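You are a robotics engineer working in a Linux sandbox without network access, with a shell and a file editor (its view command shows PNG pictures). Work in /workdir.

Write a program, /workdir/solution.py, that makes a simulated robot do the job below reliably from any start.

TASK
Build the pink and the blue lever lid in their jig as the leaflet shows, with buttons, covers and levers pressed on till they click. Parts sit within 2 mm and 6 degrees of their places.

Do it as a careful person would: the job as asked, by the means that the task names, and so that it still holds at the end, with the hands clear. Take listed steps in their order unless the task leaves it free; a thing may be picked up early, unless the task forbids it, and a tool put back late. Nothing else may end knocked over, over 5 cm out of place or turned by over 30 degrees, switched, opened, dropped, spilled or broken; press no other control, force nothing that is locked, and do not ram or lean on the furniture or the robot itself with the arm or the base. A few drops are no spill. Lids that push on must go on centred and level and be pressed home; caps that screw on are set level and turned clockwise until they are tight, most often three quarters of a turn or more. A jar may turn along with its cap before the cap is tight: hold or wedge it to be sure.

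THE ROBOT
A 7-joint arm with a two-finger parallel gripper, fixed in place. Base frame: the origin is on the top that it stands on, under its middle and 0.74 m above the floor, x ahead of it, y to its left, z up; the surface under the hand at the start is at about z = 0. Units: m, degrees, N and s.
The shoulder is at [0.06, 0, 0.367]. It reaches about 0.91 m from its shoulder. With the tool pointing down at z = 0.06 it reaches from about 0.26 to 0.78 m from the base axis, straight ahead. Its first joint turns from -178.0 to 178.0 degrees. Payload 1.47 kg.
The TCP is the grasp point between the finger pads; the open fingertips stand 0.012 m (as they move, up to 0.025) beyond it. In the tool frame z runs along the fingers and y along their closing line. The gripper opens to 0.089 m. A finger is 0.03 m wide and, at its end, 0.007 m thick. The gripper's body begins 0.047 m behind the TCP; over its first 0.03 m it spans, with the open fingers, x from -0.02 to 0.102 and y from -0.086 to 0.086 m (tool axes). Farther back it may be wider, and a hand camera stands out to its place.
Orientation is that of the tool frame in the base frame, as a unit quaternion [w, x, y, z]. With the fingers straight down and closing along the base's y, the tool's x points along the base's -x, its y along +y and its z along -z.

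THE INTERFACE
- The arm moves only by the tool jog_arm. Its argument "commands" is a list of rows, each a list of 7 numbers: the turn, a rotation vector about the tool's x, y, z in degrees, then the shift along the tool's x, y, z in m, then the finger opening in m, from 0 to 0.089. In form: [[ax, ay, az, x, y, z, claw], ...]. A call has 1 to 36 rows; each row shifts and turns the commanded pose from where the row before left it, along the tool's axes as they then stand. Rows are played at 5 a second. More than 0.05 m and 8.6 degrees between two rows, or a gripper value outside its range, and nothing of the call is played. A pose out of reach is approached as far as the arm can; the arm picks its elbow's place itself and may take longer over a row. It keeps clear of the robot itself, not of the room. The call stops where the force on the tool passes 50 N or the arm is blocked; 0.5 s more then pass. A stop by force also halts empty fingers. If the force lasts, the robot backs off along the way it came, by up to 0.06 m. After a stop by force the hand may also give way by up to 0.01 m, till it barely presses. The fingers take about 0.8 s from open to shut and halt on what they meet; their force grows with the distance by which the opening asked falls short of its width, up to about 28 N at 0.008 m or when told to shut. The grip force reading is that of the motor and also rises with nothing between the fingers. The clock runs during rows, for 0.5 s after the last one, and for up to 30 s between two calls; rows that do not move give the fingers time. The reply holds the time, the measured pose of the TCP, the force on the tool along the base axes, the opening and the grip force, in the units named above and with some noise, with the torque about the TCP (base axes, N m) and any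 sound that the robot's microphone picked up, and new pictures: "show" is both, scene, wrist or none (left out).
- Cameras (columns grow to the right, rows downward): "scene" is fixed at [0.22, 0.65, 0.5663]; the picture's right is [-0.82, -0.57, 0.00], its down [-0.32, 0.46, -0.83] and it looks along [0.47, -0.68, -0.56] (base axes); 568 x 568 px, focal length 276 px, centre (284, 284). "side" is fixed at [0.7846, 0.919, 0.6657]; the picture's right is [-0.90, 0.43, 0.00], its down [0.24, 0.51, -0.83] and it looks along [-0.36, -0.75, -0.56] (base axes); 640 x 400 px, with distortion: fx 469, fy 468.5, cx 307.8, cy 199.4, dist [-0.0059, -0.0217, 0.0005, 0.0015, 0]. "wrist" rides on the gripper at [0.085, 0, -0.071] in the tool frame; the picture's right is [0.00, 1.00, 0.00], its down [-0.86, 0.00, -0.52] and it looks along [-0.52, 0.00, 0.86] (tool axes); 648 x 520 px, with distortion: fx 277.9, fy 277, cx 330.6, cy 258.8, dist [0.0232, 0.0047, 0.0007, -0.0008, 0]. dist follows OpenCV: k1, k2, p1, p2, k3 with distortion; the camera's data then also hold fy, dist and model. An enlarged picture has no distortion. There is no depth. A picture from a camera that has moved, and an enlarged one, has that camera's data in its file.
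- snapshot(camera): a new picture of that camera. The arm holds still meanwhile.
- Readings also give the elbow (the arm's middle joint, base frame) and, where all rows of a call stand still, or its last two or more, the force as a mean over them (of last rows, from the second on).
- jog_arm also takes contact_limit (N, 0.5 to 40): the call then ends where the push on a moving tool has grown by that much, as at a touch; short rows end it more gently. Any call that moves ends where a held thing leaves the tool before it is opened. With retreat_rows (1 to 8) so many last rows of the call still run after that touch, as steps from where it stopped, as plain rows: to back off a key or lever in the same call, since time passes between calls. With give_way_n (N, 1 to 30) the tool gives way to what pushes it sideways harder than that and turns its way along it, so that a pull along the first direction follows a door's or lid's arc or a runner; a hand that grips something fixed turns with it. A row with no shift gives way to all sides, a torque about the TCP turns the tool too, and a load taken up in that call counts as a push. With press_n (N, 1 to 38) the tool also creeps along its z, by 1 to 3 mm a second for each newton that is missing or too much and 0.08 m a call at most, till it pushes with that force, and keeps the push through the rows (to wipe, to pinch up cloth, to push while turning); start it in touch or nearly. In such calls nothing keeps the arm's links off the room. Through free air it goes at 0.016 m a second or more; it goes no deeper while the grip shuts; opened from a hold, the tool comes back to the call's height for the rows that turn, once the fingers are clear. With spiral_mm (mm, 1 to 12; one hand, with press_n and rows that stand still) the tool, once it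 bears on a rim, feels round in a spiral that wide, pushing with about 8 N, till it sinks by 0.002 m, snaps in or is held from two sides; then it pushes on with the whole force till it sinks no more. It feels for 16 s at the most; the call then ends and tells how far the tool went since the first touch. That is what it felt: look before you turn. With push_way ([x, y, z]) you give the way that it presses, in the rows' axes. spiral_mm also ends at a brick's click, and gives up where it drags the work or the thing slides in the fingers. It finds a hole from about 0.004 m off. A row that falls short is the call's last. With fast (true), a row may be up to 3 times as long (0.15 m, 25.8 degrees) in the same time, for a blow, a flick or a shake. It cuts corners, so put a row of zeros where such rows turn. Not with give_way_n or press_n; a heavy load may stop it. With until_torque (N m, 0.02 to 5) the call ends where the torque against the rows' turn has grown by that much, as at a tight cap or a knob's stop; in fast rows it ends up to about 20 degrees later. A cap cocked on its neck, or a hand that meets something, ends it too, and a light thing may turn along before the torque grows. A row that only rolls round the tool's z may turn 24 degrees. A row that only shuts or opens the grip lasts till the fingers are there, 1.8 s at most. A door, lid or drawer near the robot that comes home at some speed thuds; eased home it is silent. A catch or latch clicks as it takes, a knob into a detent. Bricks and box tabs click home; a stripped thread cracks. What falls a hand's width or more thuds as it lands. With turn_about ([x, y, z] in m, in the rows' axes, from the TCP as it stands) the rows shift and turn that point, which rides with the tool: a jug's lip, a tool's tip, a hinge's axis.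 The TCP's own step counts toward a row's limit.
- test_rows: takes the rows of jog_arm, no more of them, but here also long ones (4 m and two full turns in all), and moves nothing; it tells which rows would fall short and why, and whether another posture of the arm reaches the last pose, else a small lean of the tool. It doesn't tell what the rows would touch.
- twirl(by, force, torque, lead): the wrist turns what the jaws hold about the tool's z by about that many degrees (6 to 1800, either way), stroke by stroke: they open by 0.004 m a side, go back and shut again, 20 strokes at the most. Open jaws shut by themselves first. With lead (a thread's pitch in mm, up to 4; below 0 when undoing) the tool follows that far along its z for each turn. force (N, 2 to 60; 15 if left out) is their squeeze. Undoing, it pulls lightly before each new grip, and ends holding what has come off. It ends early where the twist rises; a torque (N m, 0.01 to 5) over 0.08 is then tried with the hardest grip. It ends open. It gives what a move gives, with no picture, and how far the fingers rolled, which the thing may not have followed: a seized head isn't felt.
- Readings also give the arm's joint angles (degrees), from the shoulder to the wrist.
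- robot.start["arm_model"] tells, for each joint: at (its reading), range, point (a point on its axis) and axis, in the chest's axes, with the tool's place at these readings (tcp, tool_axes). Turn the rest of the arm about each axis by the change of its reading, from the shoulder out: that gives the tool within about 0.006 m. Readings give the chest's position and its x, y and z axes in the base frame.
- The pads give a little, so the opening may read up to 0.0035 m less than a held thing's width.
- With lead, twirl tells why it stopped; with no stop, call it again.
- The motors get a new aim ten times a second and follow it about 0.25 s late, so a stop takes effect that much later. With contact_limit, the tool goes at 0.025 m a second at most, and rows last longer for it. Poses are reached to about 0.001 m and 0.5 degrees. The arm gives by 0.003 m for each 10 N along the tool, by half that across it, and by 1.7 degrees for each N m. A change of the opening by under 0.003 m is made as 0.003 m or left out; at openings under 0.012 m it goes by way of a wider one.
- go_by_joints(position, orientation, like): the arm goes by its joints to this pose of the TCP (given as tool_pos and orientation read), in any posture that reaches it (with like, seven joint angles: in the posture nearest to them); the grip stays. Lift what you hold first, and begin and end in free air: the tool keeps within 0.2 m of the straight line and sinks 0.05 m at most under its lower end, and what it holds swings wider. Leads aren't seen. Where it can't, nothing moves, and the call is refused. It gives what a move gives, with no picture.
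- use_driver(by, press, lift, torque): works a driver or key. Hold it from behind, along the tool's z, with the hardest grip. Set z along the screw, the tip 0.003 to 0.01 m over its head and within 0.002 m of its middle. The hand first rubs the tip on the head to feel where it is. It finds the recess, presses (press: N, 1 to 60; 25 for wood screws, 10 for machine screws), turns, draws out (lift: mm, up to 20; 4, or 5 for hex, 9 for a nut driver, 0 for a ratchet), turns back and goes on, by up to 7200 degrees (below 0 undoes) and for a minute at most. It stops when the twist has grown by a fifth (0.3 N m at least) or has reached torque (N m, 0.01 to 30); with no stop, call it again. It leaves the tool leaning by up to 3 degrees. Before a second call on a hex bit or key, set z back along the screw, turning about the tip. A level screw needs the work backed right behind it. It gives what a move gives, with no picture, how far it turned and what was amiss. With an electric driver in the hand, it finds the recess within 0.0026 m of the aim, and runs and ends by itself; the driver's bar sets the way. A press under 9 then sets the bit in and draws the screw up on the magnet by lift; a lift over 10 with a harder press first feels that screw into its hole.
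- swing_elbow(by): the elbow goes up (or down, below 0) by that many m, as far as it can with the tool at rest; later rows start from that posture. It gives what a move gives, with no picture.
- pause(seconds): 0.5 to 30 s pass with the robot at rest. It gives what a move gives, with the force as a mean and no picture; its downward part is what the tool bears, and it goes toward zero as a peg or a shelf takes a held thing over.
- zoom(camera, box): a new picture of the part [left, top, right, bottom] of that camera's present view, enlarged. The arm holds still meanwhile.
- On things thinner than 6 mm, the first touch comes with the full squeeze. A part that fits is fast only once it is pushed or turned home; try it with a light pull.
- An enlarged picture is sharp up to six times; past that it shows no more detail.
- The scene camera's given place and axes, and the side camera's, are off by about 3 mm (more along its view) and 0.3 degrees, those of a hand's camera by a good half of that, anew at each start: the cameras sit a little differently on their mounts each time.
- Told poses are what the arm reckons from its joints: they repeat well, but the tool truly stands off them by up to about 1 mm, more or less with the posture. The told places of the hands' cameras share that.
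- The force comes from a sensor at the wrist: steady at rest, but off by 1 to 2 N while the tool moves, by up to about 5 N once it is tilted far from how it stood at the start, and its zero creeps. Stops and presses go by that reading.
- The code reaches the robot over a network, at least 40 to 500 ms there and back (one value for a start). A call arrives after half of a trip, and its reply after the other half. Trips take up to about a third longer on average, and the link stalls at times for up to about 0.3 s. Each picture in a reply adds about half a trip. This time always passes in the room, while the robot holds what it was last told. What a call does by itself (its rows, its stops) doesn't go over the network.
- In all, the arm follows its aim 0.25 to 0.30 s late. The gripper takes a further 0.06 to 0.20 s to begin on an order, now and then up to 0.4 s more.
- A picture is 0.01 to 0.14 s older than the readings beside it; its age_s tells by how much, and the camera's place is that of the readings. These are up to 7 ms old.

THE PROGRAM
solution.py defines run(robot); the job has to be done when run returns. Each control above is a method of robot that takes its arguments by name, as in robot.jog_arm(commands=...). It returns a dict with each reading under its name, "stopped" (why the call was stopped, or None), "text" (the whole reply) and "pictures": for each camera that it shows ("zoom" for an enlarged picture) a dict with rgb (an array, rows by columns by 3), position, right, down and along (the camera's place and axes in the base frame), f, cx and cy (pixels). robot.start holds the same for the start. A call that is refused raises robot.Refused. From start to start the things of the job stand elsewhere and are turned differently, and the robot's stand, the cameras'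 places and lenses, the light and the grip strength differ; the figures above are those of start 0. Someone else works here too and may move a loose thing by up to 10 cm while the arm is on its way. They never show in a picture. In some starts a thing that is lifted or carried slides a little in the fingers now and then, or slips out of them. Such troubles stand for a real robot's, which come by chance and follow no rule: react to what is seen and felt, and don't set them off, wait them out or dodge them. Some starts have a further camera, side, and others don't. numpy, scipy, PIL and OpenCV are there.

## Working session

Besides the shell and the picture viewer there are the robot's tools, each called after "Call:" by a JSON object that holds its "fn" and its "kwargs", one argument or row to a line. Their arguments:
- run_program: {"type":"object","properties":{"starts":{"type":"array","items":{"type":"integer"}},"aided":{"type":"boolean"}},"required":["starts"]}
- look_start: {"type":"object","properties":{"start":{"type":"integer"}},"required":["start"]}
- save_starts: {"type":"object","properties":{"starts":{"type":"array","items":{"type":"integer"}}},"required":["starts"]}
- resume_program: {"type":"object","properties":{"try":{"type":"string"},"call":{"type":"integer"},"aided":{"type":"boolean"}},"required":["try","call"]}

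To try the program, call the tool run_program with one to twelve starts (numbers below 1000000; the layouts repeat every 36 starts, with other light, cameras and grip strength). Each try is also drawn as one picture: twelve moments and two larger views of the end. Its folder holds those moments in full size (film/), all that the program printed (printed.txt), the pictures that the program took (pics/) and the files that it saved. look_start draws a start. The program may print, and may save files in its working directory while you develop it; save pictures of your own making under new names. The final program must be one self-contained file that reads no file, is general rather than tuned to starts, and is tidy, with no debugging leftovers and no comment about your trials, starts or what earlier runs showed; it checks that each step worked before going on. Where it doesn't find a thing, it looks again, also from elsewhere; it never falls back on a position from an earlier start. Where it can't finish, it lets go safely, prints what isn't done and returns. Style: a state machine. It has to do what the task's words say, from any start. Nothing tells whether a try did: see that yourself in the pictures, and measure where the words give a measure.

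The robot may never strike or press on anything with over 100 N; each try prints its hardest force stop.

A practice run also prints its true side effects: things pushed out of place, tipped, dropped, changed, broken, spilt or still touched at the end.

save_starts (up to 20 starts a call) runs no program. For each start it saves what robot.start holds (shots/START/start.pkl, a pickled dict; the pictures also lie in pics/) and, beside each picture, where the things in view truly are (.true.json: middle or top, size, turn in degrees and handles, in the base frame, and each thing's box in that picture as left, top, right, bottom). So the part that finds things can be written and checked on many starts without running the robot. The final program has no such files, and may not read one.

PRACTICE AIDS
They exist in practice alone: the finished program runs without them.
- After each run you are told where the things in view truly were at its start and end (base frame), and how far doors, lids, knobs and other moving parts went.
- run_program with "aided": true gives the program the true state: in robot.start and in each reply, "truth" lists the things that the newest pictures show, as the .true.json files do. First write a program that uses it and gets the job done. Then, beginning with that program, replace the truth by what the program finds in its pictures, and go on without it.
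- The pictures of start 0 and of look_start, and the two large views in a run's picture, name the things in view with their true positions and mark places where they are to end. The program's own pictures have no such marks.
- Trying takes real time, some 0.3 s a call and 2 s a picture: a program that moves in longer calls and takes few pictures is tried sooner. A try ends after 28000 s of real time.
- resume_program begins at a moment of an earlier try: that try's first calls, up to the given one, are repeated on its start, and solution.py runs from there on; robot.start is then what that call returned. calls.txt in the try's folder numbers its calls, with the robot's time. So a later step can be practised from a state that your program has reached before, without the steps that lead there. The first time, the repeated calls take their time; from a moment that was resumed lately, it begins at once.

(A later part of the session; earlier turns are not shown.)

```bash
cd /workdir/dev; cat src/e_finding.py src/f_moving.py
```

```text
# ----------------------------------------------------------------- finding

def find_leaflet(views):
    """Tries every place and heading for a sheet that is brighter than what lies round it."""
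    up = unit(np.array([0, -149, 266]))
    corners = [Y * 95 + X * x + up * s for x, s in ((-210, 0), (210, 0), (210, 305), (-210, 305))]
    border = strokes(zip(corners, np.roll(corners, -1, 0)), 50)
    outward = 16 * np.cross(border[:, 3:], np.cross(X, up))
    grid = np.array(list(product(range(-300, 900, 20), range(-800, 800, 20), [0])))
    places = grid[abs(norm(grid - PIVOT, axis=1) - 580) < 280]
    headings = np.arange(0, 360, 5)
    scores = np.zeros((len(headings), len(places)))
    for view in views:
        bright = cv2.blur(cv2.morphologyEx(view.rgb.min(-1), cv2.MORPH_CLOSE, np.ones((3, 3))), (3, 3)) / np.float32(80)
        for row, heading in zip(scores, headings):
            facing = (view.eye - places) @ compass(heading + 90) > 0
            probes = places[facing, None] + moved(turned(Z, heading), border[:, :3] + [outward, -outward])[:, None]
            if facing.any():
                outer, inner = (cv2.remap(bright, view.project(side).astype(np.float32), None, cv2.INTER_LINEAR,
                                          borderValue=np.nan) for side in probes)
                row[facing] += np.nan_to_num(np.clip(inner - outer, -1, 1)).mean(1)
    row, column = np.unravel_index(scores.argmax(), scores.shape)
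    away = (PIVOT - places[column]) @ compass(headings[row] + 90) < 0
    pose = frame(places[column], Z * (headings[row] + 180 * away))
    return fit(LEAFLET, pose, views, (12, 12, 0, 0, 0, 3))


def lying(shape, turn, heading, place):
    """The pose in which the shape, turned so, lies on the bench with its middle over the place."""
    pose = turned(Z, heading) @ frame(turn=turn)
    return frame([*(place - moved(pose, shape.middle))[:2], -moved(pose, shape.corners)[:, 2].min()]) @ pose


Match = namedtuple("Match", "pose area share shown")


class Patch:
    """The part of a view round one spot that is not bench top, at about a pixel to the millimetre."""

    def __init__(self, view, spot, clear, size):
        self.view, self.bench = view, clear
        rows, columns = np.nonzero(spot)
        self.place = view.on_level(np.array([columns.mean(), rows.mean()]), 8)
        self.zoom = min(1, 1.3 / view.scale(self.place), 200 / size / view.scale(self.place))
        self.unit = self.zoom * view.scale(self.place)
        rim = size * view.scale(self.place)
        self.corner = np.array([columns.min(), rows.min()]) - rim
        self.size = np.int32((np.array([np.ptp(columns), np.ptp(rows)]) + 2 * rim) * self.zoom)
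        self.clear, self.spot = self.cut(clear), self.cut(spot)
        self.covered = self.cut(view.covered) * self.clear

    def cut(self, picture):
        shift = np.c_[np.eye(2), -self.corner] * self.zoom
        return cv2.warpAffine(cv2.blur(np.float32(picture), (round(1 / self.zoom),) * 2), shift, tuple(self.size))

    def evidence(self, colour):
        """Above zero where a pixel speaks for a thing of this colour, below where it speaks against one."""
        return self.covered * (1.2 * self.cut(self.view.colours[colour]) + 0.8) - self.clear

    def match(self, shape, pose, evidence, slide=True):
        """The pose slid to where its silhouette gathers most evidence."""
        outlines = [(outline - self.corner) * self.zoom for outline in self.view.outlines(shape, pose)]
        low, high = np.floor(np.vstack(outlines).min(0)), np.ceil(np.vstack(outlines).max(0))
        if (high - low >= self.size - 1).any():
            return Match(pose, 0, 0, 0)
        mask = np.float32(painted([outline - low for outline in outlines], np.int32(high - low + 1)))
        sums = cv2.matchTemplate(evidence, mask, cv2.TM_CCORR)
        if slide:
            sums *= cv2.matchTemplate(self.spot, mask, cv2.TM_CCORR) > 0.3 * min(mask.sum(), self.spot.sum())
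            x, y = cv2.minMaxLoc(sums)[3]
            middle = moved(pose, shape.middle)
            pose = frame(self.view.on_level(self.view.project(middle) + ((x, y) - low) / self.zoom, middle[2]) - middle) @ pose
        else:
            x, y = np.int32(low.clip(0, np.array(sums.shape[::-1]) - 1))
        shown = (self.clear[y:y + mask.shape[0], x:x + mask.shape[1]] * mask).sum() / mask.sum()
        return Match(pose, sums[y, x] / self.unit ** 2, sums[y, x] / mask.sum() / max(shown, 0.5), shown)

    def guesses(self, kind):
        """For each way in which a kind can lie: its colour, the evidence for it and its matches, the best first."""
        colour = max(kind.colours, key=lambda name: (self.evidence(name) * self.spot).sum())
        evidence = self.evidence(colour)
        if (evidence.clip(0) * self.spot).sum() < 0.12 * (kind.shape.radius * self.unit) ** 2:
            return
        groups = []
        for turn in kind.lies:
            level = max(np.abs(turn)) in (0, 180)
            count = 1 if kind.is_round and level else 12 if kind.shape.radius < 12 else 36 if kind.name != "jig" else 72
            groups.append([self.match(kind.shape, lying(kind.shape, turn, heading, self.place), evidence)
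                           for heading in np.arange(count) * 360 / count])
        for matches in [sum(groups, [])] if kind.name == "spring" else groups:
            yield colour, evidence, sorted(matches, key=lambda match: -match.area)

    def refined(self, kind, match, evidence, screens):
        """A match's pose fitted to the picture's details, and the match for that pose."""
        if kind.name == "spring":
            return fit_coil(self.view, moved(match.pose, SPRING.middle), self.bench), match
        level = kind.is_round and abs(match.pose[2, 2]) > 0.99
        turn, loose = 0 if level else 8 if kind.shape.radius < 100 else 3, kind.name == "lever"
        found = fit(kind.shape, match.pose, [self.view], (1.5, 1.5, 5 * loose, 2 * loose, 6 * loose, turn), screens,
                    axes=turned(Z, heading_of(match.pose[:3, 0])))
        return found, self.match(kind.shape, found.pose, evidence, slide=False)


def support_of(shape, pose, view, screens, blur, zone=None):
    """The share of the shape's visible edges, or of those in a zone, that have an edge of the picture within the blur."""
    points, normals = sight_lines(view, shape, pose, screens)
    if zone:
        inside = zone.distance(moved(inverse(pose), points)) < 0
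        points, normals = points[inside], normals[inside]
    if len(points) < 5:
        return 0
    scale = view.scale(points)
    offsets, weights = view.edges_near(view.project(points), normals, 3 * blur * np.median(scale))
    return (weights * np.exp(-0.5 * (offsets / scale[:, None] / blur) ** 2)).max(1).mean()


def pointed(cover, view):
    """A cover's pose, or that pose turned by half: whichever has pointer and open end where the view shows them."""
    return max((cover.pose, cover.pose @ turned(Z, 180)), key=lambda pose: support_of(COVER, pose, view, (), 0.8, SLOT_ENDS))


def fit_coil(view, place, bench):
    """How a spring stands or lies near the place. The support tells how like its wire the picture is there."""
    scale = view.scale(place)
    zoom = min(1.5, 4 / scale)
    corner, fine = view.project(place) - 17 * scale, scale * zoom
    half = int(12.5 * fine)
    wire = np.float32(view.contrasts[..., 0] + 0.3 * view.contrasts[..., 1].clip(0)) * bench
    wire = cv2.warpAffine(cv2.GaussianBlur(wire, (0, 0), 0.4 / zoom), np.c_[np.eye(2), -corner] * zoom, (int(34 * fine),) * 2)
    fits = []
    for (tilt, heading), roll in product([(0, 0), *product([90], range(0, 180, 5))], range(0, 360, 30)):
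        pose = lying(SPRING, Y * tilt, heading, place) @ turned(Z, roll)
        middle = moved(pose, SPRING.middle)
        pixels = (view.project(moved(pose, COIL)) - view.project(middle)) * zoom + half
        drawn = cv2.polylines(np.zeros((2 * half, 2 * half), np.uint8), [np.int32(8 * pixels)], False, 255,
                              max(1, round(0.9 * fine)), cv2.LINE_AA, 3)
        drawn = cv2.GaussianBlur(np.float32(drawn), (0, 0), 0.2 * fine + 0.3)
        _, likeness, _, offset = cv2.minMaxLoc(cv2.matchTemplate(wire, drawn, cv2.TM_CCOEFF_NORMED))
        shift = view.on_level(corner + np.add(offset, half) / zoom, middle[2]) - middle
        fits.append(Fit(frame(shift) @ pose, likeness - 0.48 - 0.03 * (tilt > 0), 0))
    return max(fits, key=lambda found: found.support)


def explain(patch, kinds, screens):
    """The thing that accounts best for the patch, or None."""
    view, ranked = patch.view, [(0, None)]
    guesses = [(kind, *guess) for kind in kinds for guess in patch.guesses(kind)]
    most = max([1, *(matches[0].area for *_, matches in guesses if matches[0].share > 0.3)])
    for kind, colour, evidence, matches in guesses:
        least, share = max(0.75 * most, 0.8 * matches[0].area, 1), 0.22 if kind.name == "spring" else 0.35
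        matches = [match for match in matches if match.area > least and match.share > share - 0.05]
        matches.sort(key=lambda match: -support_of(kind.shape, match.pose, view, screens, 1.2))
        for match in matches[:1 if kind.is_round else 3]:
            found, match = patch.refined(kind, match, evidence, screens)
            if match.share > share and found.support > 0.15:
                weight = min(view.scale(patch.place), 4) * match.shown ** 3
                merit = match.area / most + found.support + 0.12 * (tilt_of(found.pose) < 40)
                ranked.append((merit, Thing(kind.name, kind.shape, found.pose, colour=colour, weight=weight)))
                ranked[-1][1].info = (round(match.area), round(float(match.share), 2), round(float(match.shown), 2), round(float(found.support), 2))  #dbg
    top, best = max(ranked, key=lambda pair: pair[0])
    for merit, thing in ranked[1:]:
        if thing.name == best.name and abs(tilt_of(thing.pose) - tilt_of(best.pose)) > 45 and merit > top - 0.3:
            best.rivals.append(thing.pose)
    return best


def bench_pixels(view, screens, bench):
    """The pixels that look at the bench top past the screens, and not too flatly."""
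    places = view.on_level(np.stack(np.meshgrid(*map(np.arange, view.size)), -1), 0)
    on_bench = (BENCH.distance(moved(inverse(bench), places)) < 0) & (norm(places - view.eye, axis=-1) < 3 * view.eye[2])
    hidden = cv2.dilate(np.uint8(view.silhouette([*view.screens, *screens], 1.5)), disc(1.5 * view.bench_scale))
    return on_bench & (hidden == 0)


def sightings(view, kinds, screens, clear):
    """The things of these kinds that lie in the clear pixels, and the places of doubtful spots."""
    scale = view.bench_scale
    left = cv2.morphologyEx(np.uint8((view.covered > 0.5) & clear), cv2.MORPH_CLOSE, disc(scale))
    radii = [kind.shape.radius for kind in kinds]
    things, doubts = [], []
    while True:
        left = cv2.morphologyEx(left, cv2.MORPH_OPEN, disc(1.3 * scale))
        count, labels, stats, _ = cv2.connectedComponentsWithStats(left)
        if count < 2 or stats[1:, 4].max() < (0.8 * min(radii) * scale) ** 2:
            return things, doubts
        spot = labels == 1 + stats[1:, 4].argmax()
        patch = Patch(view, spot, clear, 1.5 * max(radii))
        thing = explain(patch, kinds, [*screens, *things])
        taken = view.silhouette([thing], 1) if thing else spot
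        if not (taken & spot).any():
            thing, taken = None, spot
        if thing and view.frames(thing.corners).mean() > 0.9:
            things.append(thing)
        else:
            doubts.append(thing.middle if thing else patch.place)
        clear = clear & ~taken
        left[taken] = 0


def fit_held(part, view, hand, pivot):
    """Where a held part is: as it was taken, or else slid down between the fingers."""
    axes, turn = turned(Z, heading_of(hand[:3, 1]) - 90), 0.7 * (not KINDS[part.name].is_round)
    sag = 1 if np.ptp(part.shape.corners[:, 1]) > 40 else 0  # only a wide part's size in the picture tells its height well
    found = fit(part.shape, part.pose, [view], (0.4, 0.4, sag, 0.5, 2, turn), axes=axes, pivot=pivot)
    for drop in (3, 8, 13, 18):
        if found.support < 0.42:
            slid = fit(part.shape, raised(part.pose, -drop), [view], (0.4, 0.4, 2.5, 0.5, 5, turn), axes=axes, pivot=pivot)
            found = slid if slid.support > found.support + 0.07 else found
    return found


def fit_lie(part, views, screens):
    """How a part lies: as it seemed to or like one of its rivals, whichever both views bear out."""
    fits = [fit(part.shape, pose, views, (1.5, 1.5, 0, 0, 0, 8), screens) for pose in (part.pose, *part.rivals)]
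    note('  lies', *(f'{show(f.pose)} {f.support:.2f};' for f in fits))  #dbg
    return max(fits, key=lambda found: found.support).pose


def fit_lever(lever, views, screens):
    """How a lever lies: on any of its faces, flat on the bench or else propped up on something."""
    heading, ray = heading_of(lever.pose[:3, 0]), views[0].eye - lever.middle
    ranked = []
    for turn, rise in product(KINDS["lever"].lies, (0, 6, 13)):
        height = moved(lying(LEVER, turn, 0, 0 * Z), LEVER.middle)[2] + rise
        pose = raised(lying(LEVER, turn, heading, lever.middle + ray / ray[2] * (height - lever.middle[2])), rise)
        spread = (3, 3, 3, 6, 8, 3) if rise else (3, 3, 0.4, 0.5, 0.5, 3)
        found = fit(LEVER, pose, views, spread, screens, axes=turned(Z, heading))
        sunk = max(0, -1.5 - moved(found.pose, LEVER.corners)[:, 2].min())
        ranked.append((found.support + 0.04 * (not rise) - 0.05 * sunk, found.pose))
    note('  stereo', *(f'{show(p)} {s:.2f};' for s, p in sorted(ranked, key=lambda pair: -pair[0])[:1]), np.round([100 * s for s, p in ranked]))  #dbg
    return max(ranked, key=lambda pair: pair[0])[1]


def label_contrast(jig, views):
    """By how much the label at the jig's +x is redder than the other one."""
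    lines = [moved(jig, spaced((x - 23, 46, 12), (x + 23, 46, 12), 2)) for x in (55, -55)]
    pink, blue = (np.median([cv2.remap(view.tones[..., 0], np.float32([view.project(line)]), None, cv2.INTER_LINEAR)
                             for view in views]) for line in lines)
    return pink - blue


def tint_of(view, thing):
    """How bright and creamy a pale thing looks against the bench."""
    _, bright, blue = np.median(view.contrasts[view.silhouette([thing])], 0)
    return bright - 10 * blue
# ------------------------------------------------------------------ moving

class Trouble(Exception):
    """A step did not go as it should."""


class NoWay(Trouble):
    """There is no free way to a pose; nothing has moved."""


class Room:
    """The things that are known to be there: those that stay, and those that lie loose on the bench."""

    def __init__(self):
        self.table = Thing("table", TABLE, SAME, 0)
        self.stand = Thing("stand", STAND, SAME, 4)
        self.fixed = [self.table, self.stand, Thing("pole", POLE, frame((-100, 163, 0)), 5)]
        self.loose = []

    def named(self, name):
        return [thing for thing in self.loose if thing.name == name]

    def screens(self, *but):
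        return [thing for thing in self.fixed if thing not in but and thing.name not in ("table", "walls")]

    def clearance(self, balls, but=()):
        """How far the balls are from the things, beyond their margins; 40 at most."""
        points, radii = balls[:, :3], balls[:, 3]
        middle = points.mean(0)
        reach = (norm(points - middle, axis=1) + radii).max()
        least = 40
        for thing in self.fixed + self.loose:
            limit = thing.shape.radius + thing.margin + least
            if thing not in but and norm(thing.middle - middle) < limit + reach:
                local = moved(inverse(thing.pose), points)
                near = thing.shape.bounds.distance(local) - radii < thing.margin + least
                if near.any():
                    least = min(least, (thing.shape.distance(local[near]) - radii[near]).min() - thing.margin)
        return least


class Pilot:
    """Plans and makes the moves that keep clear of the room. The load is a thing whose pose is that in the hand."""
    TOP = 330

    def __init__(self, arm, room):
        self.arm, self.room = arm, room
        self.load = None

    def hand_clearance(self, pose, gap, but=(), load=None):
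        balls = hand_balls(round(gap))
        if load:
            balls = np.vstack([balls, np.c_[load.corners, np.zeros(len(load.shape.corners))]])
        return self.room.clearance(np.c_[moved(pose, balls[:, :3]), balls[:, 3]], but)

    def arm_clearance(self, joints):
        return self.room.clearance(self.arm.chain.balls(joints), [self.room.stand])

    def reaches(self, *poses):
        postures = (self.arm.chain.plain(pose) for pose in poses)
        return all(joints is not None and abs(joints[6]) < 162 and self.arm_clearance(joints) > 3 for joints in postures)

    def passable(self, postures, gap, berth):
        """Whether the way is free; toward its ends the hand may come closer to things than the berth."""
        least = min(0, self.arm_clearance(postures[0]) - 3)
        if any(self.arm_clearance(joints) < least for joints in postures):
            return False
        poses = [self.arm.chain.forward(joints)[0] for joints in postures]
        gone = np.r_[0, np.cumsum(norm(np.diff(place_of(np.array(poses)), axis=0), axis=1))]
        first, last = (self.hand_clearance(pose, gap, load=self.load) - 1.5 for pose in (poses[0], poses[-1]))
        needs = np.minimum(berth, np.minimum(first + 0.1 * gone, last + 0.1 * (gone[-1] - gone)))
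        return all(self.hand_clearance(pose, gap, load=self.load) >= need for pose, need in zip(poses, needs))

    def route(self, goal, gap):
        """The lowest way to the goal, as poses that lead up, postures that lead across and poses that lead down."""
        chain, aim = self.arm.chain, self.arm.aim
        ends, step = (polar(aim), polar(goal)), 20 if self.load else 36
        if (abs(ends[1] - ends[0]) < [10, 120, 120, 20, 20, 45]).all():
            postures = chain.follow([aim, *line(aim, goal, 12)], self.arm.joints)
            if postures and self.passable(postures, gap, 12):
                return line(aim, goal, step), [], []
        level = max(ends[0][2], ends[1][2], 75)
        heights = [*sorted({min(level + rise, max(level, self.TOP)) for rise in (0, 30, 70, 130, 330)}), 150]
        rings = (0, 999), (300, 580), (390, 400), (280, 290)
        for berth, height, (near, far), upright in product((12, 2), heights, rings, (False, True)):
            first, last = (from_polar(azimuth, np.clip(radius, near, far), height, *np.array(lean) * (not upright), spin)
                           for azimuth, radius, _, *lean, spin in ends)
            up = chain.follow([aim, *sweep(aim, first, 18)], self.arm.joints)
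            posture = chain.plain(last) if up else None
            down = posture is not None and chain.follow(sweep(last, goal, 18), posture)
            for stops in chain.crossings(up[-1], posture) if down else ():
                if self.passable(up + between(*stops) + down, gap, berth):
                    return sweep(aim, first, step), stops[1:], sweep(last, goal, step)
        raise NoWay("there is no free way for the arm")

    def travel(self, goal, claw=None):
        """Goes to the goal, with the fingers at this opening."""
        arm = self.arm
        up, across, down = self.route(goal, max(arm.gap, claw or 0))
        up = [] if claw in (None, arm.claw) and agree(arm.aim, up[-1], 1, 1) else up
        arrived = arm.play(up, claw) and all(arm.take_posture(joints) for joints in across)
        if not (arrived and (agree(arm.aim, goal, 1, 1) or arm.play(down))):
            raise Trouble(f"a move ended early ({arm.stopped})")
        arm.trim()

    def try_travel(self, goal, claw=None):
        """Goes to the goal if there is a way, and tells whether there was."""
        try:
            if not self.reaches(goal):
                return False
            self.travel(goal, claw)
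        except NoWay:
            return False
        return True


class Eye:
    """The hand's camera."""

    def __init__(self, robot, arm):
        self.robot, self.arm = robot, arm
        self.plain = View(robot.start["pictures"]["wrist"])
        self.mount = inverse(arm.pose) @ self.plain.pose

    def preview(self, pose):
        """The plain view's geometry with the hand in this pose."""
        self.plain.pose = pose @ self.mount
        return self.plain

    def take(self, window):
        """An enlarged picture of the window, taken at rest."""
        self.arm.rest()
        picture = self.robot.zoom(camera="wrist", box=[int(side) for side in window])["pictures"]["zoom"]
        hand = Thing("hand", hand_shape(round(self.arm.gap)), self.arm.pose)
        view = View(picture, self.arm.pose @ self.mount, [hand])
        keep(view, self.arm)  #dbg
        return view

    def look(self, points):
        """A picture that just holds the points."""
        plain = self.preview(self.arm.pose)
        pixels = plain.project(points.reshape(-1, 3))
        size = plain.size * np.clip((np.ptp(pixels, axis=0) / plain.size).max(), 1 / 6, 0.98)
        corner = np.clip((pixels.min(0) + pixels.max(0) - size) / 2, 1, plain.size - size - 1)
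        return self.take([*corner, *(corner + size)])

    def look_round(self, place, radius):
        return self.look(place + radius * compass(np.arange(0, 360, 30)))
```

```bash
cd /workdir/dev; cat src/g_scouting.py src/h_holding.py
```

```text
# ---------------------------------------------------------------- scouting

Outlook = namedtuple("Outlook", "pose window shown")
SURE = 0.5  # the weight from which a sighting is trusted


class Scout:
    """Looks over the bench and keeps the room's list of loose things up to date."""
    WINDOWS = {300: (168, 20, 492, 280), 210: (116, 2, 544, 345)}  # by the hand's height

    def __init__(self, pilot, eye, leaflet):
        self.pilot, self.room, self.eye, self.leaflet = pilot, pilot.room, eye, leaflet
        self.kinds = [JIG_KIND]
        grid = moved(leaflet.pose, np.array(list(product(range(-570, 571, 30), range(-70, 621, 30), [0]))))
        free = (LEAFLET.distance(moved(inverse(leaflet.pose), grid)) > 12) & (STAND.distance(grid + 85 * Z) > 0)
        self.spots = grid[free & (norm(grid - PIVOT, axis=1) < 850)]
        self.outlooks = list(self.find_outlooks())

    def find_outlooks(self):
        azimuths = heading_of(self.spots.mean(0) - PIVOT) + np.arange(-105, 106, 15)
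        for azimuth, radius, height, spin in product(azimuths, (230, 300, 380, 470, 560, 650), self.WINDOWS,
                                                     (0, -80, 80, -150, 150)):
            pose, window = from_polar(azimuth, radius, height, 0, 0, spin), self.WINDOWS[height]
            view = self.eye.preview(pose)
            pixels = view.project(self.spots)
            shown = ((pixels > np.add(window[:2], 14)) & (pixels < (window[2] - 14, min(window[3] - 14, 290)))).all(1)
            if shown.any() and self.pilot.hand_clearance(pose, OPEN) > 12:
                shown[shown] = view.shows(self.spots[shown] + 4 * Z, self.room.screens())
                yield Outlook(pose, window, shown)

    def search(self, found=None, focus=None):
        """Looks from one outlook after another, first round the focus, till found() holds, and tells whether it does.

        With nothing to be found, it looks till it has covered the bench.
        """
        weights = np.ones(len(self.spots))
        if focus is not None:
            weights = 0.03 + np.exp(-norm((self.spots - focus)[:, :2], axis=1) / 90)
        for thing in self.room.loose:  # so that what is seen now counts for more
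            thing.weight = min(thing.weight, 1)
        outlooks, pictures, checked = list(self.outlooks), 0, []
        while outlooks and pictures < 24:
            here = polar(self.pilot.arm.aim)
            efforts = 1 + abs(np.array([polar(outlook.pose) for outlook in outlooks]) - here) @ [0.01, 0, 0, 0, 0, 0.001]
            gains = np.array([weights[outlook.shown].sum() for outlook in outlooks])
            if found() if found else gains.max() < 20:
                break
            outlook = outlooks.pop((gains / efforts).argmax())
            if not self.pilot.try_travel(outlook.pose, OPEN):
                continue
            pictures += 1
            _, doubts = self.register(self.eye.take(outlook.window))
            weights[outlook.shown] *= 0.02
            for doubt in doubts[:3]:
                known = any(thing.stands_over(doubt) and thing.weight > SURE for thing in self.room.loose)
                if not (known or found and found()) and sum(norm(doubt - place) < 25 for place in checked) < 2:
                    checked.append(doubt)
                    self.register(self.eye.look_round(doubt, 40 + max(kind.shape.radius for kind in self.kinds)))
        return found and found()

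    def visit(self, part):
        """Goes to a near outlook that shows as much as may be of the part against the bench."""
        def drawback(pose):
            view = self.eye.preview(pose)
            behind = moved(inverse(self.leaflet.pose), view.on_level(view.project(points), 0))
            shown = view.shows(points, self.room.screens()) & (BENCH.distance(behind) < 0)
            return norm(view.eye - part.middle) - 600 * shown.mean()
        points = moved(part.pose, part.shape.bounds.corners) + 8 * CUBE * (1, 1, 0)
        near = norm(self.spots - part.middle, axis=1).argsort()[:4]
        poses = [outlook.pose for outlook in self.outlooks if outlook.shown[near].any()]
        if not any(self.pilot.try_travel(pose, OPEN) for pose in sorted(poses, key=drawback)):
            self.room.loose.remove(part)
            raise NoWay("there is no place to look at it from")

    def register(self, view):
        """Takes in what the view shows; gives the things seen and the doubtful places."""
        found = fit(LEAFLET, self.leaflet.pose, [view], (4, 4, 0, 0, 0, 0.8), self.room.screens(self.leaflet))
        if found.seen * view.bench_scale > 500 and found.support > 0.5:
            self.leaflet.pose, self.leaflet.margin = found.pose, 2
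        screens = self.room.screens()
        clear = bench_pixels(view, screens, self.leaflet.pose)
        things, doubts = sightings(view, self.kinds, screens, clear)
        known = [old for old in self.room.loose if not self.is_gone(old, view, clear)]
        fresh = []
        for thing in things:
            same = [old for old in known if old.overlaps(thing)]
            if thing.name == "cover" and tilt_of(thing.pose) < 40:
                thing.pose = pointed(thing, view)
            if thing.name == "lever":
                thing.tints = [tint_of(view, thing), *(tint for old in same for tint in old.tints)]
            if all(thing.weight > 0.7 * old.weight for old in same):
                known = [old for old in known if old not in same]
                fresh.append(thing)
        self.room.loose = known + fresh
        note('  seen', *(f'{t.name} {t.colour} {show(t.pose)} {t.info} w{t.weight:.1f}{"" if t in fresh else " (old)"};' for t in things), 'doubts', *(d[:2].round() for d in doubts))  #dbg
        return things, doubts

    def examine(self, part):
        """The part as a close look from here shows it, or None."""
        self.room.loose.remove(part)
        view = self.eye.look_round(part.middle, part.shape.radius + 38)
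        things = [thing for thing in self.register(view)[0] if thing in self.room.loose
                  and (thing.name, thing.colour) == (part.name, part.colour)]
        found = min(things, key=lambda thing: norm(thing.middle - part.middle), default=None) or self.follow(part, view)
        if found:
            found.examined, found.weight = True, max(found.weight, 1)
            found.tints += part.tints * found.stands_over(part.middle)
            if found.name == "lever" or found.rivals:
                self.look_again(found, view)
        return found

    def follow(self, part, view):
        """The part where its edges show near its last place, though its colour does not; or None."""
        found = fit(part.shape, part.pose, [view], (2, 2, 0, 0, 0, 3), self.room.screens())
        note('  follow', show(found.pose), '%.2f' % found.support)  #dbg
        part = replace(part, pose=found.pose, tints=[], rivals=[])
        mistaken = [thing for thing in self.room.loose if thing.overlaps(part)]
        if found.support < (0.45 if mistaken else 0.35):
            return None
        self.room.loose = [part, *(thing for thing in self.room.loose if thing not in mistaken)]
        return part

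    def look_again(self, part, view):
        """Settles with a second view, from the side, how a part lies."""
        start, is_lever = self.pilot.arm.aim, part.name == "lever"
        across = unit(np.cross(part.pose[:3, 0], Z)) if is_lever else start[:3, 1]
        poses = [frame(across * side + Z * rise) @ start for rise in (10, 40) for side in (70, -70, 45, -45)]
        if any(self.pilot.hand_clearance(pose, self.pilot.arm.gap) > 10 and self.eye.preview(pose).frames(part.corners).all()
               and self.pilot.try_travel(pose) for pose in poses):
            views = [view, self.eye.look_round(part.middle, part.shape.radius + 25)]
            part.pose = (fit_lever if is_lever else fit_lie)(part, views, self.room.screens())
            self.pilot.travel(start)

    @staticmethod
    def is_gone(thing, view, clear):
        """Whether the view shows bare bench where the thing was."""
        if not view.frames(thing.corners).all():
            return False
        pixels = view.silhouette([thing])
        return clear[pixels].mean() > 0.7 and view.covered[pixels & clear].mean() < 0.15
# ----------------------------------------------------------------- holding

# Where the pads take a part, its width there, how far the fingertips reach below that point, and the closing lines,
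# all in the part's axes. A part is built in with its first grip; the others are for moving it or turning it over.
# A grip is of no use for turning a part over that is more askew in the hand than the limit. Pads and part give by
# so much at most.
Grip = namedtuple("Grip", "centre width reach lines cost limit give", defaults=[180, 3.8])
ALL_ROUND = range(0, 360, 10)
RADII = compass(ALL_ROUND)
DIAGONALS = unit(np.vstack([RADII + Z, RADII - Z]))
GRIPS = {"valve": [Grip(34 * Z, 7, 10, RADII, 0), Grip(41 * Z, 7, 5, RADII, 8), Grip(1.6 * Z, 35, 3, RADII, 12, give=7)],
         "seal": [Grip(7.5 * Z, 14, 3, RADII, 0, 135), Grip(1.5 * Z, 34, 3, RADII, 8, 135, 22)],
         "stopper": [Grip(18 * Z, 51, 6, RADII, 0)],
         "spring": [Grip(10 * Z, 12.5, 4, RADII, 0), Grip(8 * Z, 16.5, 3, (Z, -Z), 10), Grip(8 * Z, 19, 3, DIAGONALS, 14)],
         "button": [Grip(5.5 * Z, 14, 3, RADII, 0), Grip(5.5 * Z, 11, 3, (Z, -Z), 8), Grip(5.5 * Z, 17.2, 3, DIAGONALS, 14)],
         "cover": [Grip(15 * Z, 60, 5, RADII[abs(RADII[:, 1]) > 0.7], 0)],
         "lever": [Grip(4.6 * Z - 27 * X, 17.8, 2.2, (Y, -Y), 0, 100), Grip(2 * Z + 8.3 * X, 3.2, 0.5, (Z, -Z), 0),
                   Grip(2 * Z + 8.3 * X, 14, 2, (Y, -Y), 9, 100), Grip(2 * Z, 65.8, 5, (X, -X), 14)]}
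HOVER = 60
# The rounds in which holds are sought: the usual ones, those between them, and those near an edge of the pads.
# Each has a turn of the closing lines, the hand's leans and the part's inset on the pads.
LEANS = np.array([0, 14, -14, 28, -28, 40, 50, 56])
ROUNDS = [*((skew, np.minimum(LEANS + skew * np.sign(LEANS), 57), None) for skew in (0, 5, -2.5, 2.5)),
          *((skew, (4, -4), inset) for inset in (8, 22, 3.5, 26.5) for skew in (0, 5))]

# The hand's pose on the part, the part's pose in the hand, and the opening with which the fingers come down.
Hold = namedtuple("Hold", "pose held grip opening cost")
# The hand's lean and roll as it sets a part down, and the tilt at which the part will lie, if that can be told.
Turnover = namedtuple("Turnover", "lean roll tilt cost")


def hand_turn(heading, lean, roll=0):
    """The hand pointing down with its closing line along the heading; a lean above zero lifts the camera."""
    return turned(Z, heading + 90) @ turned(X, 180 + roll) @ turned(Y, lean)


def hand_at(point, heading, lean, gap, reach, inset=None):
    """The pose in which the pads meet at the point, with their lowest corner so far below it and by the inset beside it."""
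    sine, cosine = np.sin(np.radians(abs(lean))), np.cos(np.radians(lean))
    inset = inset or (min(15, reach / 2 / sine) if lean else 15)
    pad = (np.sign(lean) * (inset - 15), 0, fingertip(gap) - (reach - inset * sine) / cosine)
    return frame(point) @ hand_turn(heading, lean) @ frame(np.negative(pad))


def askew(held):
    """By how much a part's axis is off that of the hand."""
    return 180 - tilt_of(held)


@lru_cache(None)
def hand_leans(gap):
    """The leans in which a part can be set down; for each the way up in the hand's axes and the hand's lowest height."""
    leans, balls = np.arange(-50, 56), hand_balls(gap)
    ups = np.array([hand_turn(0, lean)[2, :3] for lean in leans])
    return leans, ups, (balls[:, :3] @ ups.T - balls[:, 3:]).min(0) - 1


def turnover(part, held, gap):
    """How to set a part that rolls down so that it drops and rocks little, and comes to lie as upright as may be."""
    leans, ups, lowest = hand_leans(round(gap))
    drops = ((moved(held, part.shape.corners) @ ups.T).min(0) - lowest).clip(0)
    tilts, lies = np.degrees(np.arccos((ups @ held[:3, 2]).clip(-1, 1))), np.array(KINDS[part.name].lies)[:, 1]
    ends = lies[abs(tilts[:, None] - lies).argmin(1)]
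    costs = drops + np.minimum((tilts - ends) ** 2 / 64, 25) + ends ** 2 / 400 + abs(leans) / 1000
    return Turnover(leans[costs.argmin()], 0, ends[costs.argmin()], costs.min())


def flat_turnover(held):
    """The same for a flat part. If it is held by its faces, it is stood on its edge and tipped toward its back."""
    if abs(held[1, 2]) > 0.7:
        return Turnover(np.degrees(np.arctan(held[2, 0] / held[0, 0])), -40 * np.sign(held[1, 2]), None, 0)
    upright = np.degrees(np.arctan2(held[0, 2], -held[2, 2]))
    lean = np.clip(upright, -50 if upright < -85 else -33, 55)
    return Turnover(lean, 0, 0 if abs(lean - upright) < 20 else None, 0)


def is_roomy(pose):
    """Whether the wrist is far enough from the shoulder for small moves to all sides."""
    return norm(moved(pose, WRIST) - SHOULDER) > 232


class Planner:
    """Chooses how to take parts and how to put them down."""

    def __init__(self, pilot):
        self.pilot, self.room = pilot, pilot.room

    def wrist_effort(self, pose):
        """The cost of turning the hand from where it is to this pose, and of coming near the end of its spin."""
        spin, aim = spin_of(pose), self.pilot.arm.aim
        return abs(spin - spin_of(aim)) / 90 + abs(pose[2, 0] - aim[2, 0]) + max(0, abs(spin) - 120) / 40

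    def rough_holds(self, part, shunned, skew, leans, inset):
        """The ways to take the part, heeding nothing else in the room."""
        lies = [part.pose]
        if part.name == "spring" and tilt_of(part.pose) > 45:  # either of its ends may become its top
            lies.append(part.pose @ frame(2 * SPRING.middle, 180 * X))
        for grip, lie in product(GRIPS[part.name], lies):
            centre = moved(lie, grip.centre)
            for axis in grip.lines @ (lie @ turned(Z, skew * (len(grip.lines) > 2)))[:3, :3].T:
                if abs(axis[2]) > (0.13 if KINDS[part.name].is_round else 0.55):
                    continue
                levelled = frame(centre, swing(axis, unit(axis * (1, 1, 0)))) @ frame(-centre) @ lie
                for lean, (spare, rise) in product(leans, ((14, 0), (7, 0), (7, 2))):
                    pose = hand_at(centre + Z * rise, heading_of(axis), lean, grip.width, min(grip.reach, centre[2] - 2), inset)
                    if norm(moved(pose, WRIST) - SHOULDER) > 722:
                        continue
                    held = inverse(pose) @ levelled
                    cost = (0.1 * abs(lean) + 0.2 * askew(held) + (14 - spare) / 3 + rise + self.wrist_effort(pose)
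                            + grip.cost + 25 * (askew(held) > grip.limit) + 14 * sum(agree(pose, bad, 25, 25) for bad in shunned))
                    if KINDS[part.name].rolls and tilt_of(part.pose) > 45:
                        cost += turnover(part, held, grip.width).cost
                    yield Hold(pose, held, grip, grip.width + spare, cost)

    def clearance(self, hold, part, but):
        """The least clearance of the hand on its way down to the part."""
        pads = moved(inverse(hold.held), hand_balls(round(hold.opening))[:, :3])
        fingers = moved(inverse(hold.held), hand_balls(round(hold.grip.width) + 3)[:, :3])
        if min(part.shape.distance(pads).min(), part.shape.distance(fingers).min()) < 0.3:
            return -1
        but = [part, self.room.table, *but]
        least = self.pilot.hand_clearance(hold.pose, hold.grip.width, but)
        for back in (0, 20, 40, HOVER):
            if least > 0:
                least = min(least, self.pilot.hand_clearance(backed(hold.pose, back), hold.opening, but))
        return least

    def holds(self, part, shunned=(), but=()):
        """The free holds within the arm's reach, the best first. A tight fit adds to a hold's cost."""
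        for ways in ROUNDS:
            rough, waiting = sorted(self.rough_holds(part, shunned, *ways), key=lambda hold: -hold.cost), []
            while rough or waiting:
                if waiting and not (rough and rough[-1].cost < waiting[-1].cost):
                    hold = waiting.pop()
                    if self.pilot.reaches(hold.pose, backed(hold.pose, HOVER)):
                        yield hold
                else:
                    hold = rough.pop()
                    clearance = self.clearance(hold, part, but)
                    if clearance > 0:
                        waiting.append(hold._replace(cost=hold.cost + max(0, 6 - clearance)))
                        waiting.sort(key=lambda hold: -hold.cost)

    def placing(self, name, held, seat):
        """The part's pose, turned about its axis if it is round, in which the hand can bring it to its seat, or None."""
        gap = GRIPS[name][0].width + 7
        seats = [seat @ turned(Z, spin) for spin in (ALL_ROUND if KINDS[name].is_round else [0])]
        for seat in sorted(seats, key=lambda seat: self.wrist_effort(seat @ inverse(held))):
            poses = [raised(seat @ inverse(held), by) for by in (1, 25, 55)]
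            if (all(is_roomy(pose) and self.pilot.hand_clearance(pose, gap) > 0 for pose in poses)
                    and self.pilot.reaches(*poses)):
                return seat
        return None

    def plan(self, part, seat, shunned, keen):
        """A hold, and whether it lets the part go straight to its seat; else it has to be set down and taken anew.

        When keen, an awkward hold that leads to the seat is preferred to setting the part down.
        """
        best, tried = None, []
        for hold in self.holds(part, shunned):
            best = best or hold
            if seat is None or hold.cost > best.cost + (16 if keen else 7):
                break
            if hold.grip is GRIPS[part.name][0] and askew(hold.held) < (36 if keen else 20):
                key = hold.held[:3, 2] if KINDS[part.name].is_round else hold.held[:3, :3]
                if not any(np.allclose(key, old, atol=0.02) for old in tried):
                    tried.append(key)
                    if self.placing(part.name, hold.held, seat) is not None:
                        return hold, True
        return best, False

    def pressing(self, part, point):
        """The pose in which the shut fingers touch this point of the part from above."""
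        headings = ALL_ROUND if KINDS[part.name].is_round else heading_of(part.pose[:3, 0]) + np.array([0, 180])
        for lean in (0, 8, 16, 24):
            poses = [hand_at(moved(part.pose, point), heading, sign * lean, 0, 0) for heading in headings for sign in (1, -1)]
            for pose in sorted(poses, key=self.wrist_effort):
                if is_roomy(pose) and self.pilot.reaches(pose, raised(pose, 35)):
                    return pose
        raise NoWay("the hand cannot get at it to press it")

    def blocker(self, part):
        """A loose part without which this one could be taken, or None."""
        near = [thing for thing in self.room.loose if thing is not part and thing.name in GRIPS
                and norm(thing.middle - part.middle) < 150]
        near.sort(key=lambda thing: norm(thing.middle - part.middle))
        return next((thing for thing in near if next(self.holds(part, but=[thing]), None)), None)

    def resting(self, load, gap, spots, seat):
        """The pose in which to set the load down: if it may be, one from where it goes to its seat or turns upright."""
        way = turnover(load, load.pose, gap) if KINDS[load.name].rolls else flat_turnover(load.pose)
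        note('  way', way)  #dbg
        poses = []
        for pose in islice(self.restings(load, gap, spots, way), 24):
            if seat is None or way.tilt is None:
                return pose
            put = replace(load, pose=pose @ load.pose)
            lie, axis = (Y * way.tilt, put.pose[:3, 2]) if way.tilt else (KINDS[put.name].lies[0], put.pose[:3, 0])
            put.pose = lying(put.shape, lie, heading_of(axis), put.middle)
            hold, direct = self.plan(put, seat, (), True)
            if direct or way.tilt and hold and turnover(put, hold.held, hold.grip.width).tilt < way.tilt:
                return pose
            poses.append(pose)
        if not poses:
            raise Trouble("there is no room to set it down")
        return poses[0]

    def restings(self, load, gap, spots, way):
        """Poses that set the load on a free spot in this way."""
        spots, balls = spots[abs(norm(spots - PIVOT, axis=1) - 450) < 150], hand_balls(round(gap))
        used = []
        for spot in sorted(spots, key=lambda spot: norm(spot - place_of(self.pilot.arm.aim))):
            ball = np.array([[*(spot + 10 * Z), load.shape.radius + 40]])
            if all(norm(spot - old) > 70 for old in used) and self.room.clearance(ball, [self.room.table]) > 0:
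                used.append(spot)
                for spin in sorted((-90, 90, -45, 45), key=lambda spin: (-abs(spin), abs(spin - spin_of(self.pilot.arm.aim)))):
                    turn = hand_turn(heading_of(spot - PIVOT) + spin - 90, way.lean, way.roll)
                    low = min(moved(turn, load.corners)[:, 2].min(), (moved(turn, balls[:, :3])[:, 2] - balls[:, 3]).min() - 1)
                    pose = frame((spot - moved(turn, load.middle)) * (1, 1, 0) - Z * low) @ turn
                    if (all(self.pilot.hand_clearance(backed(pose, back), gap + 12, [self.room.table]) > 8 for back in (0, HOVER))
                            and self.pilot.reaches(pose, backed(pose, HOVER))):
                        yield pose
```

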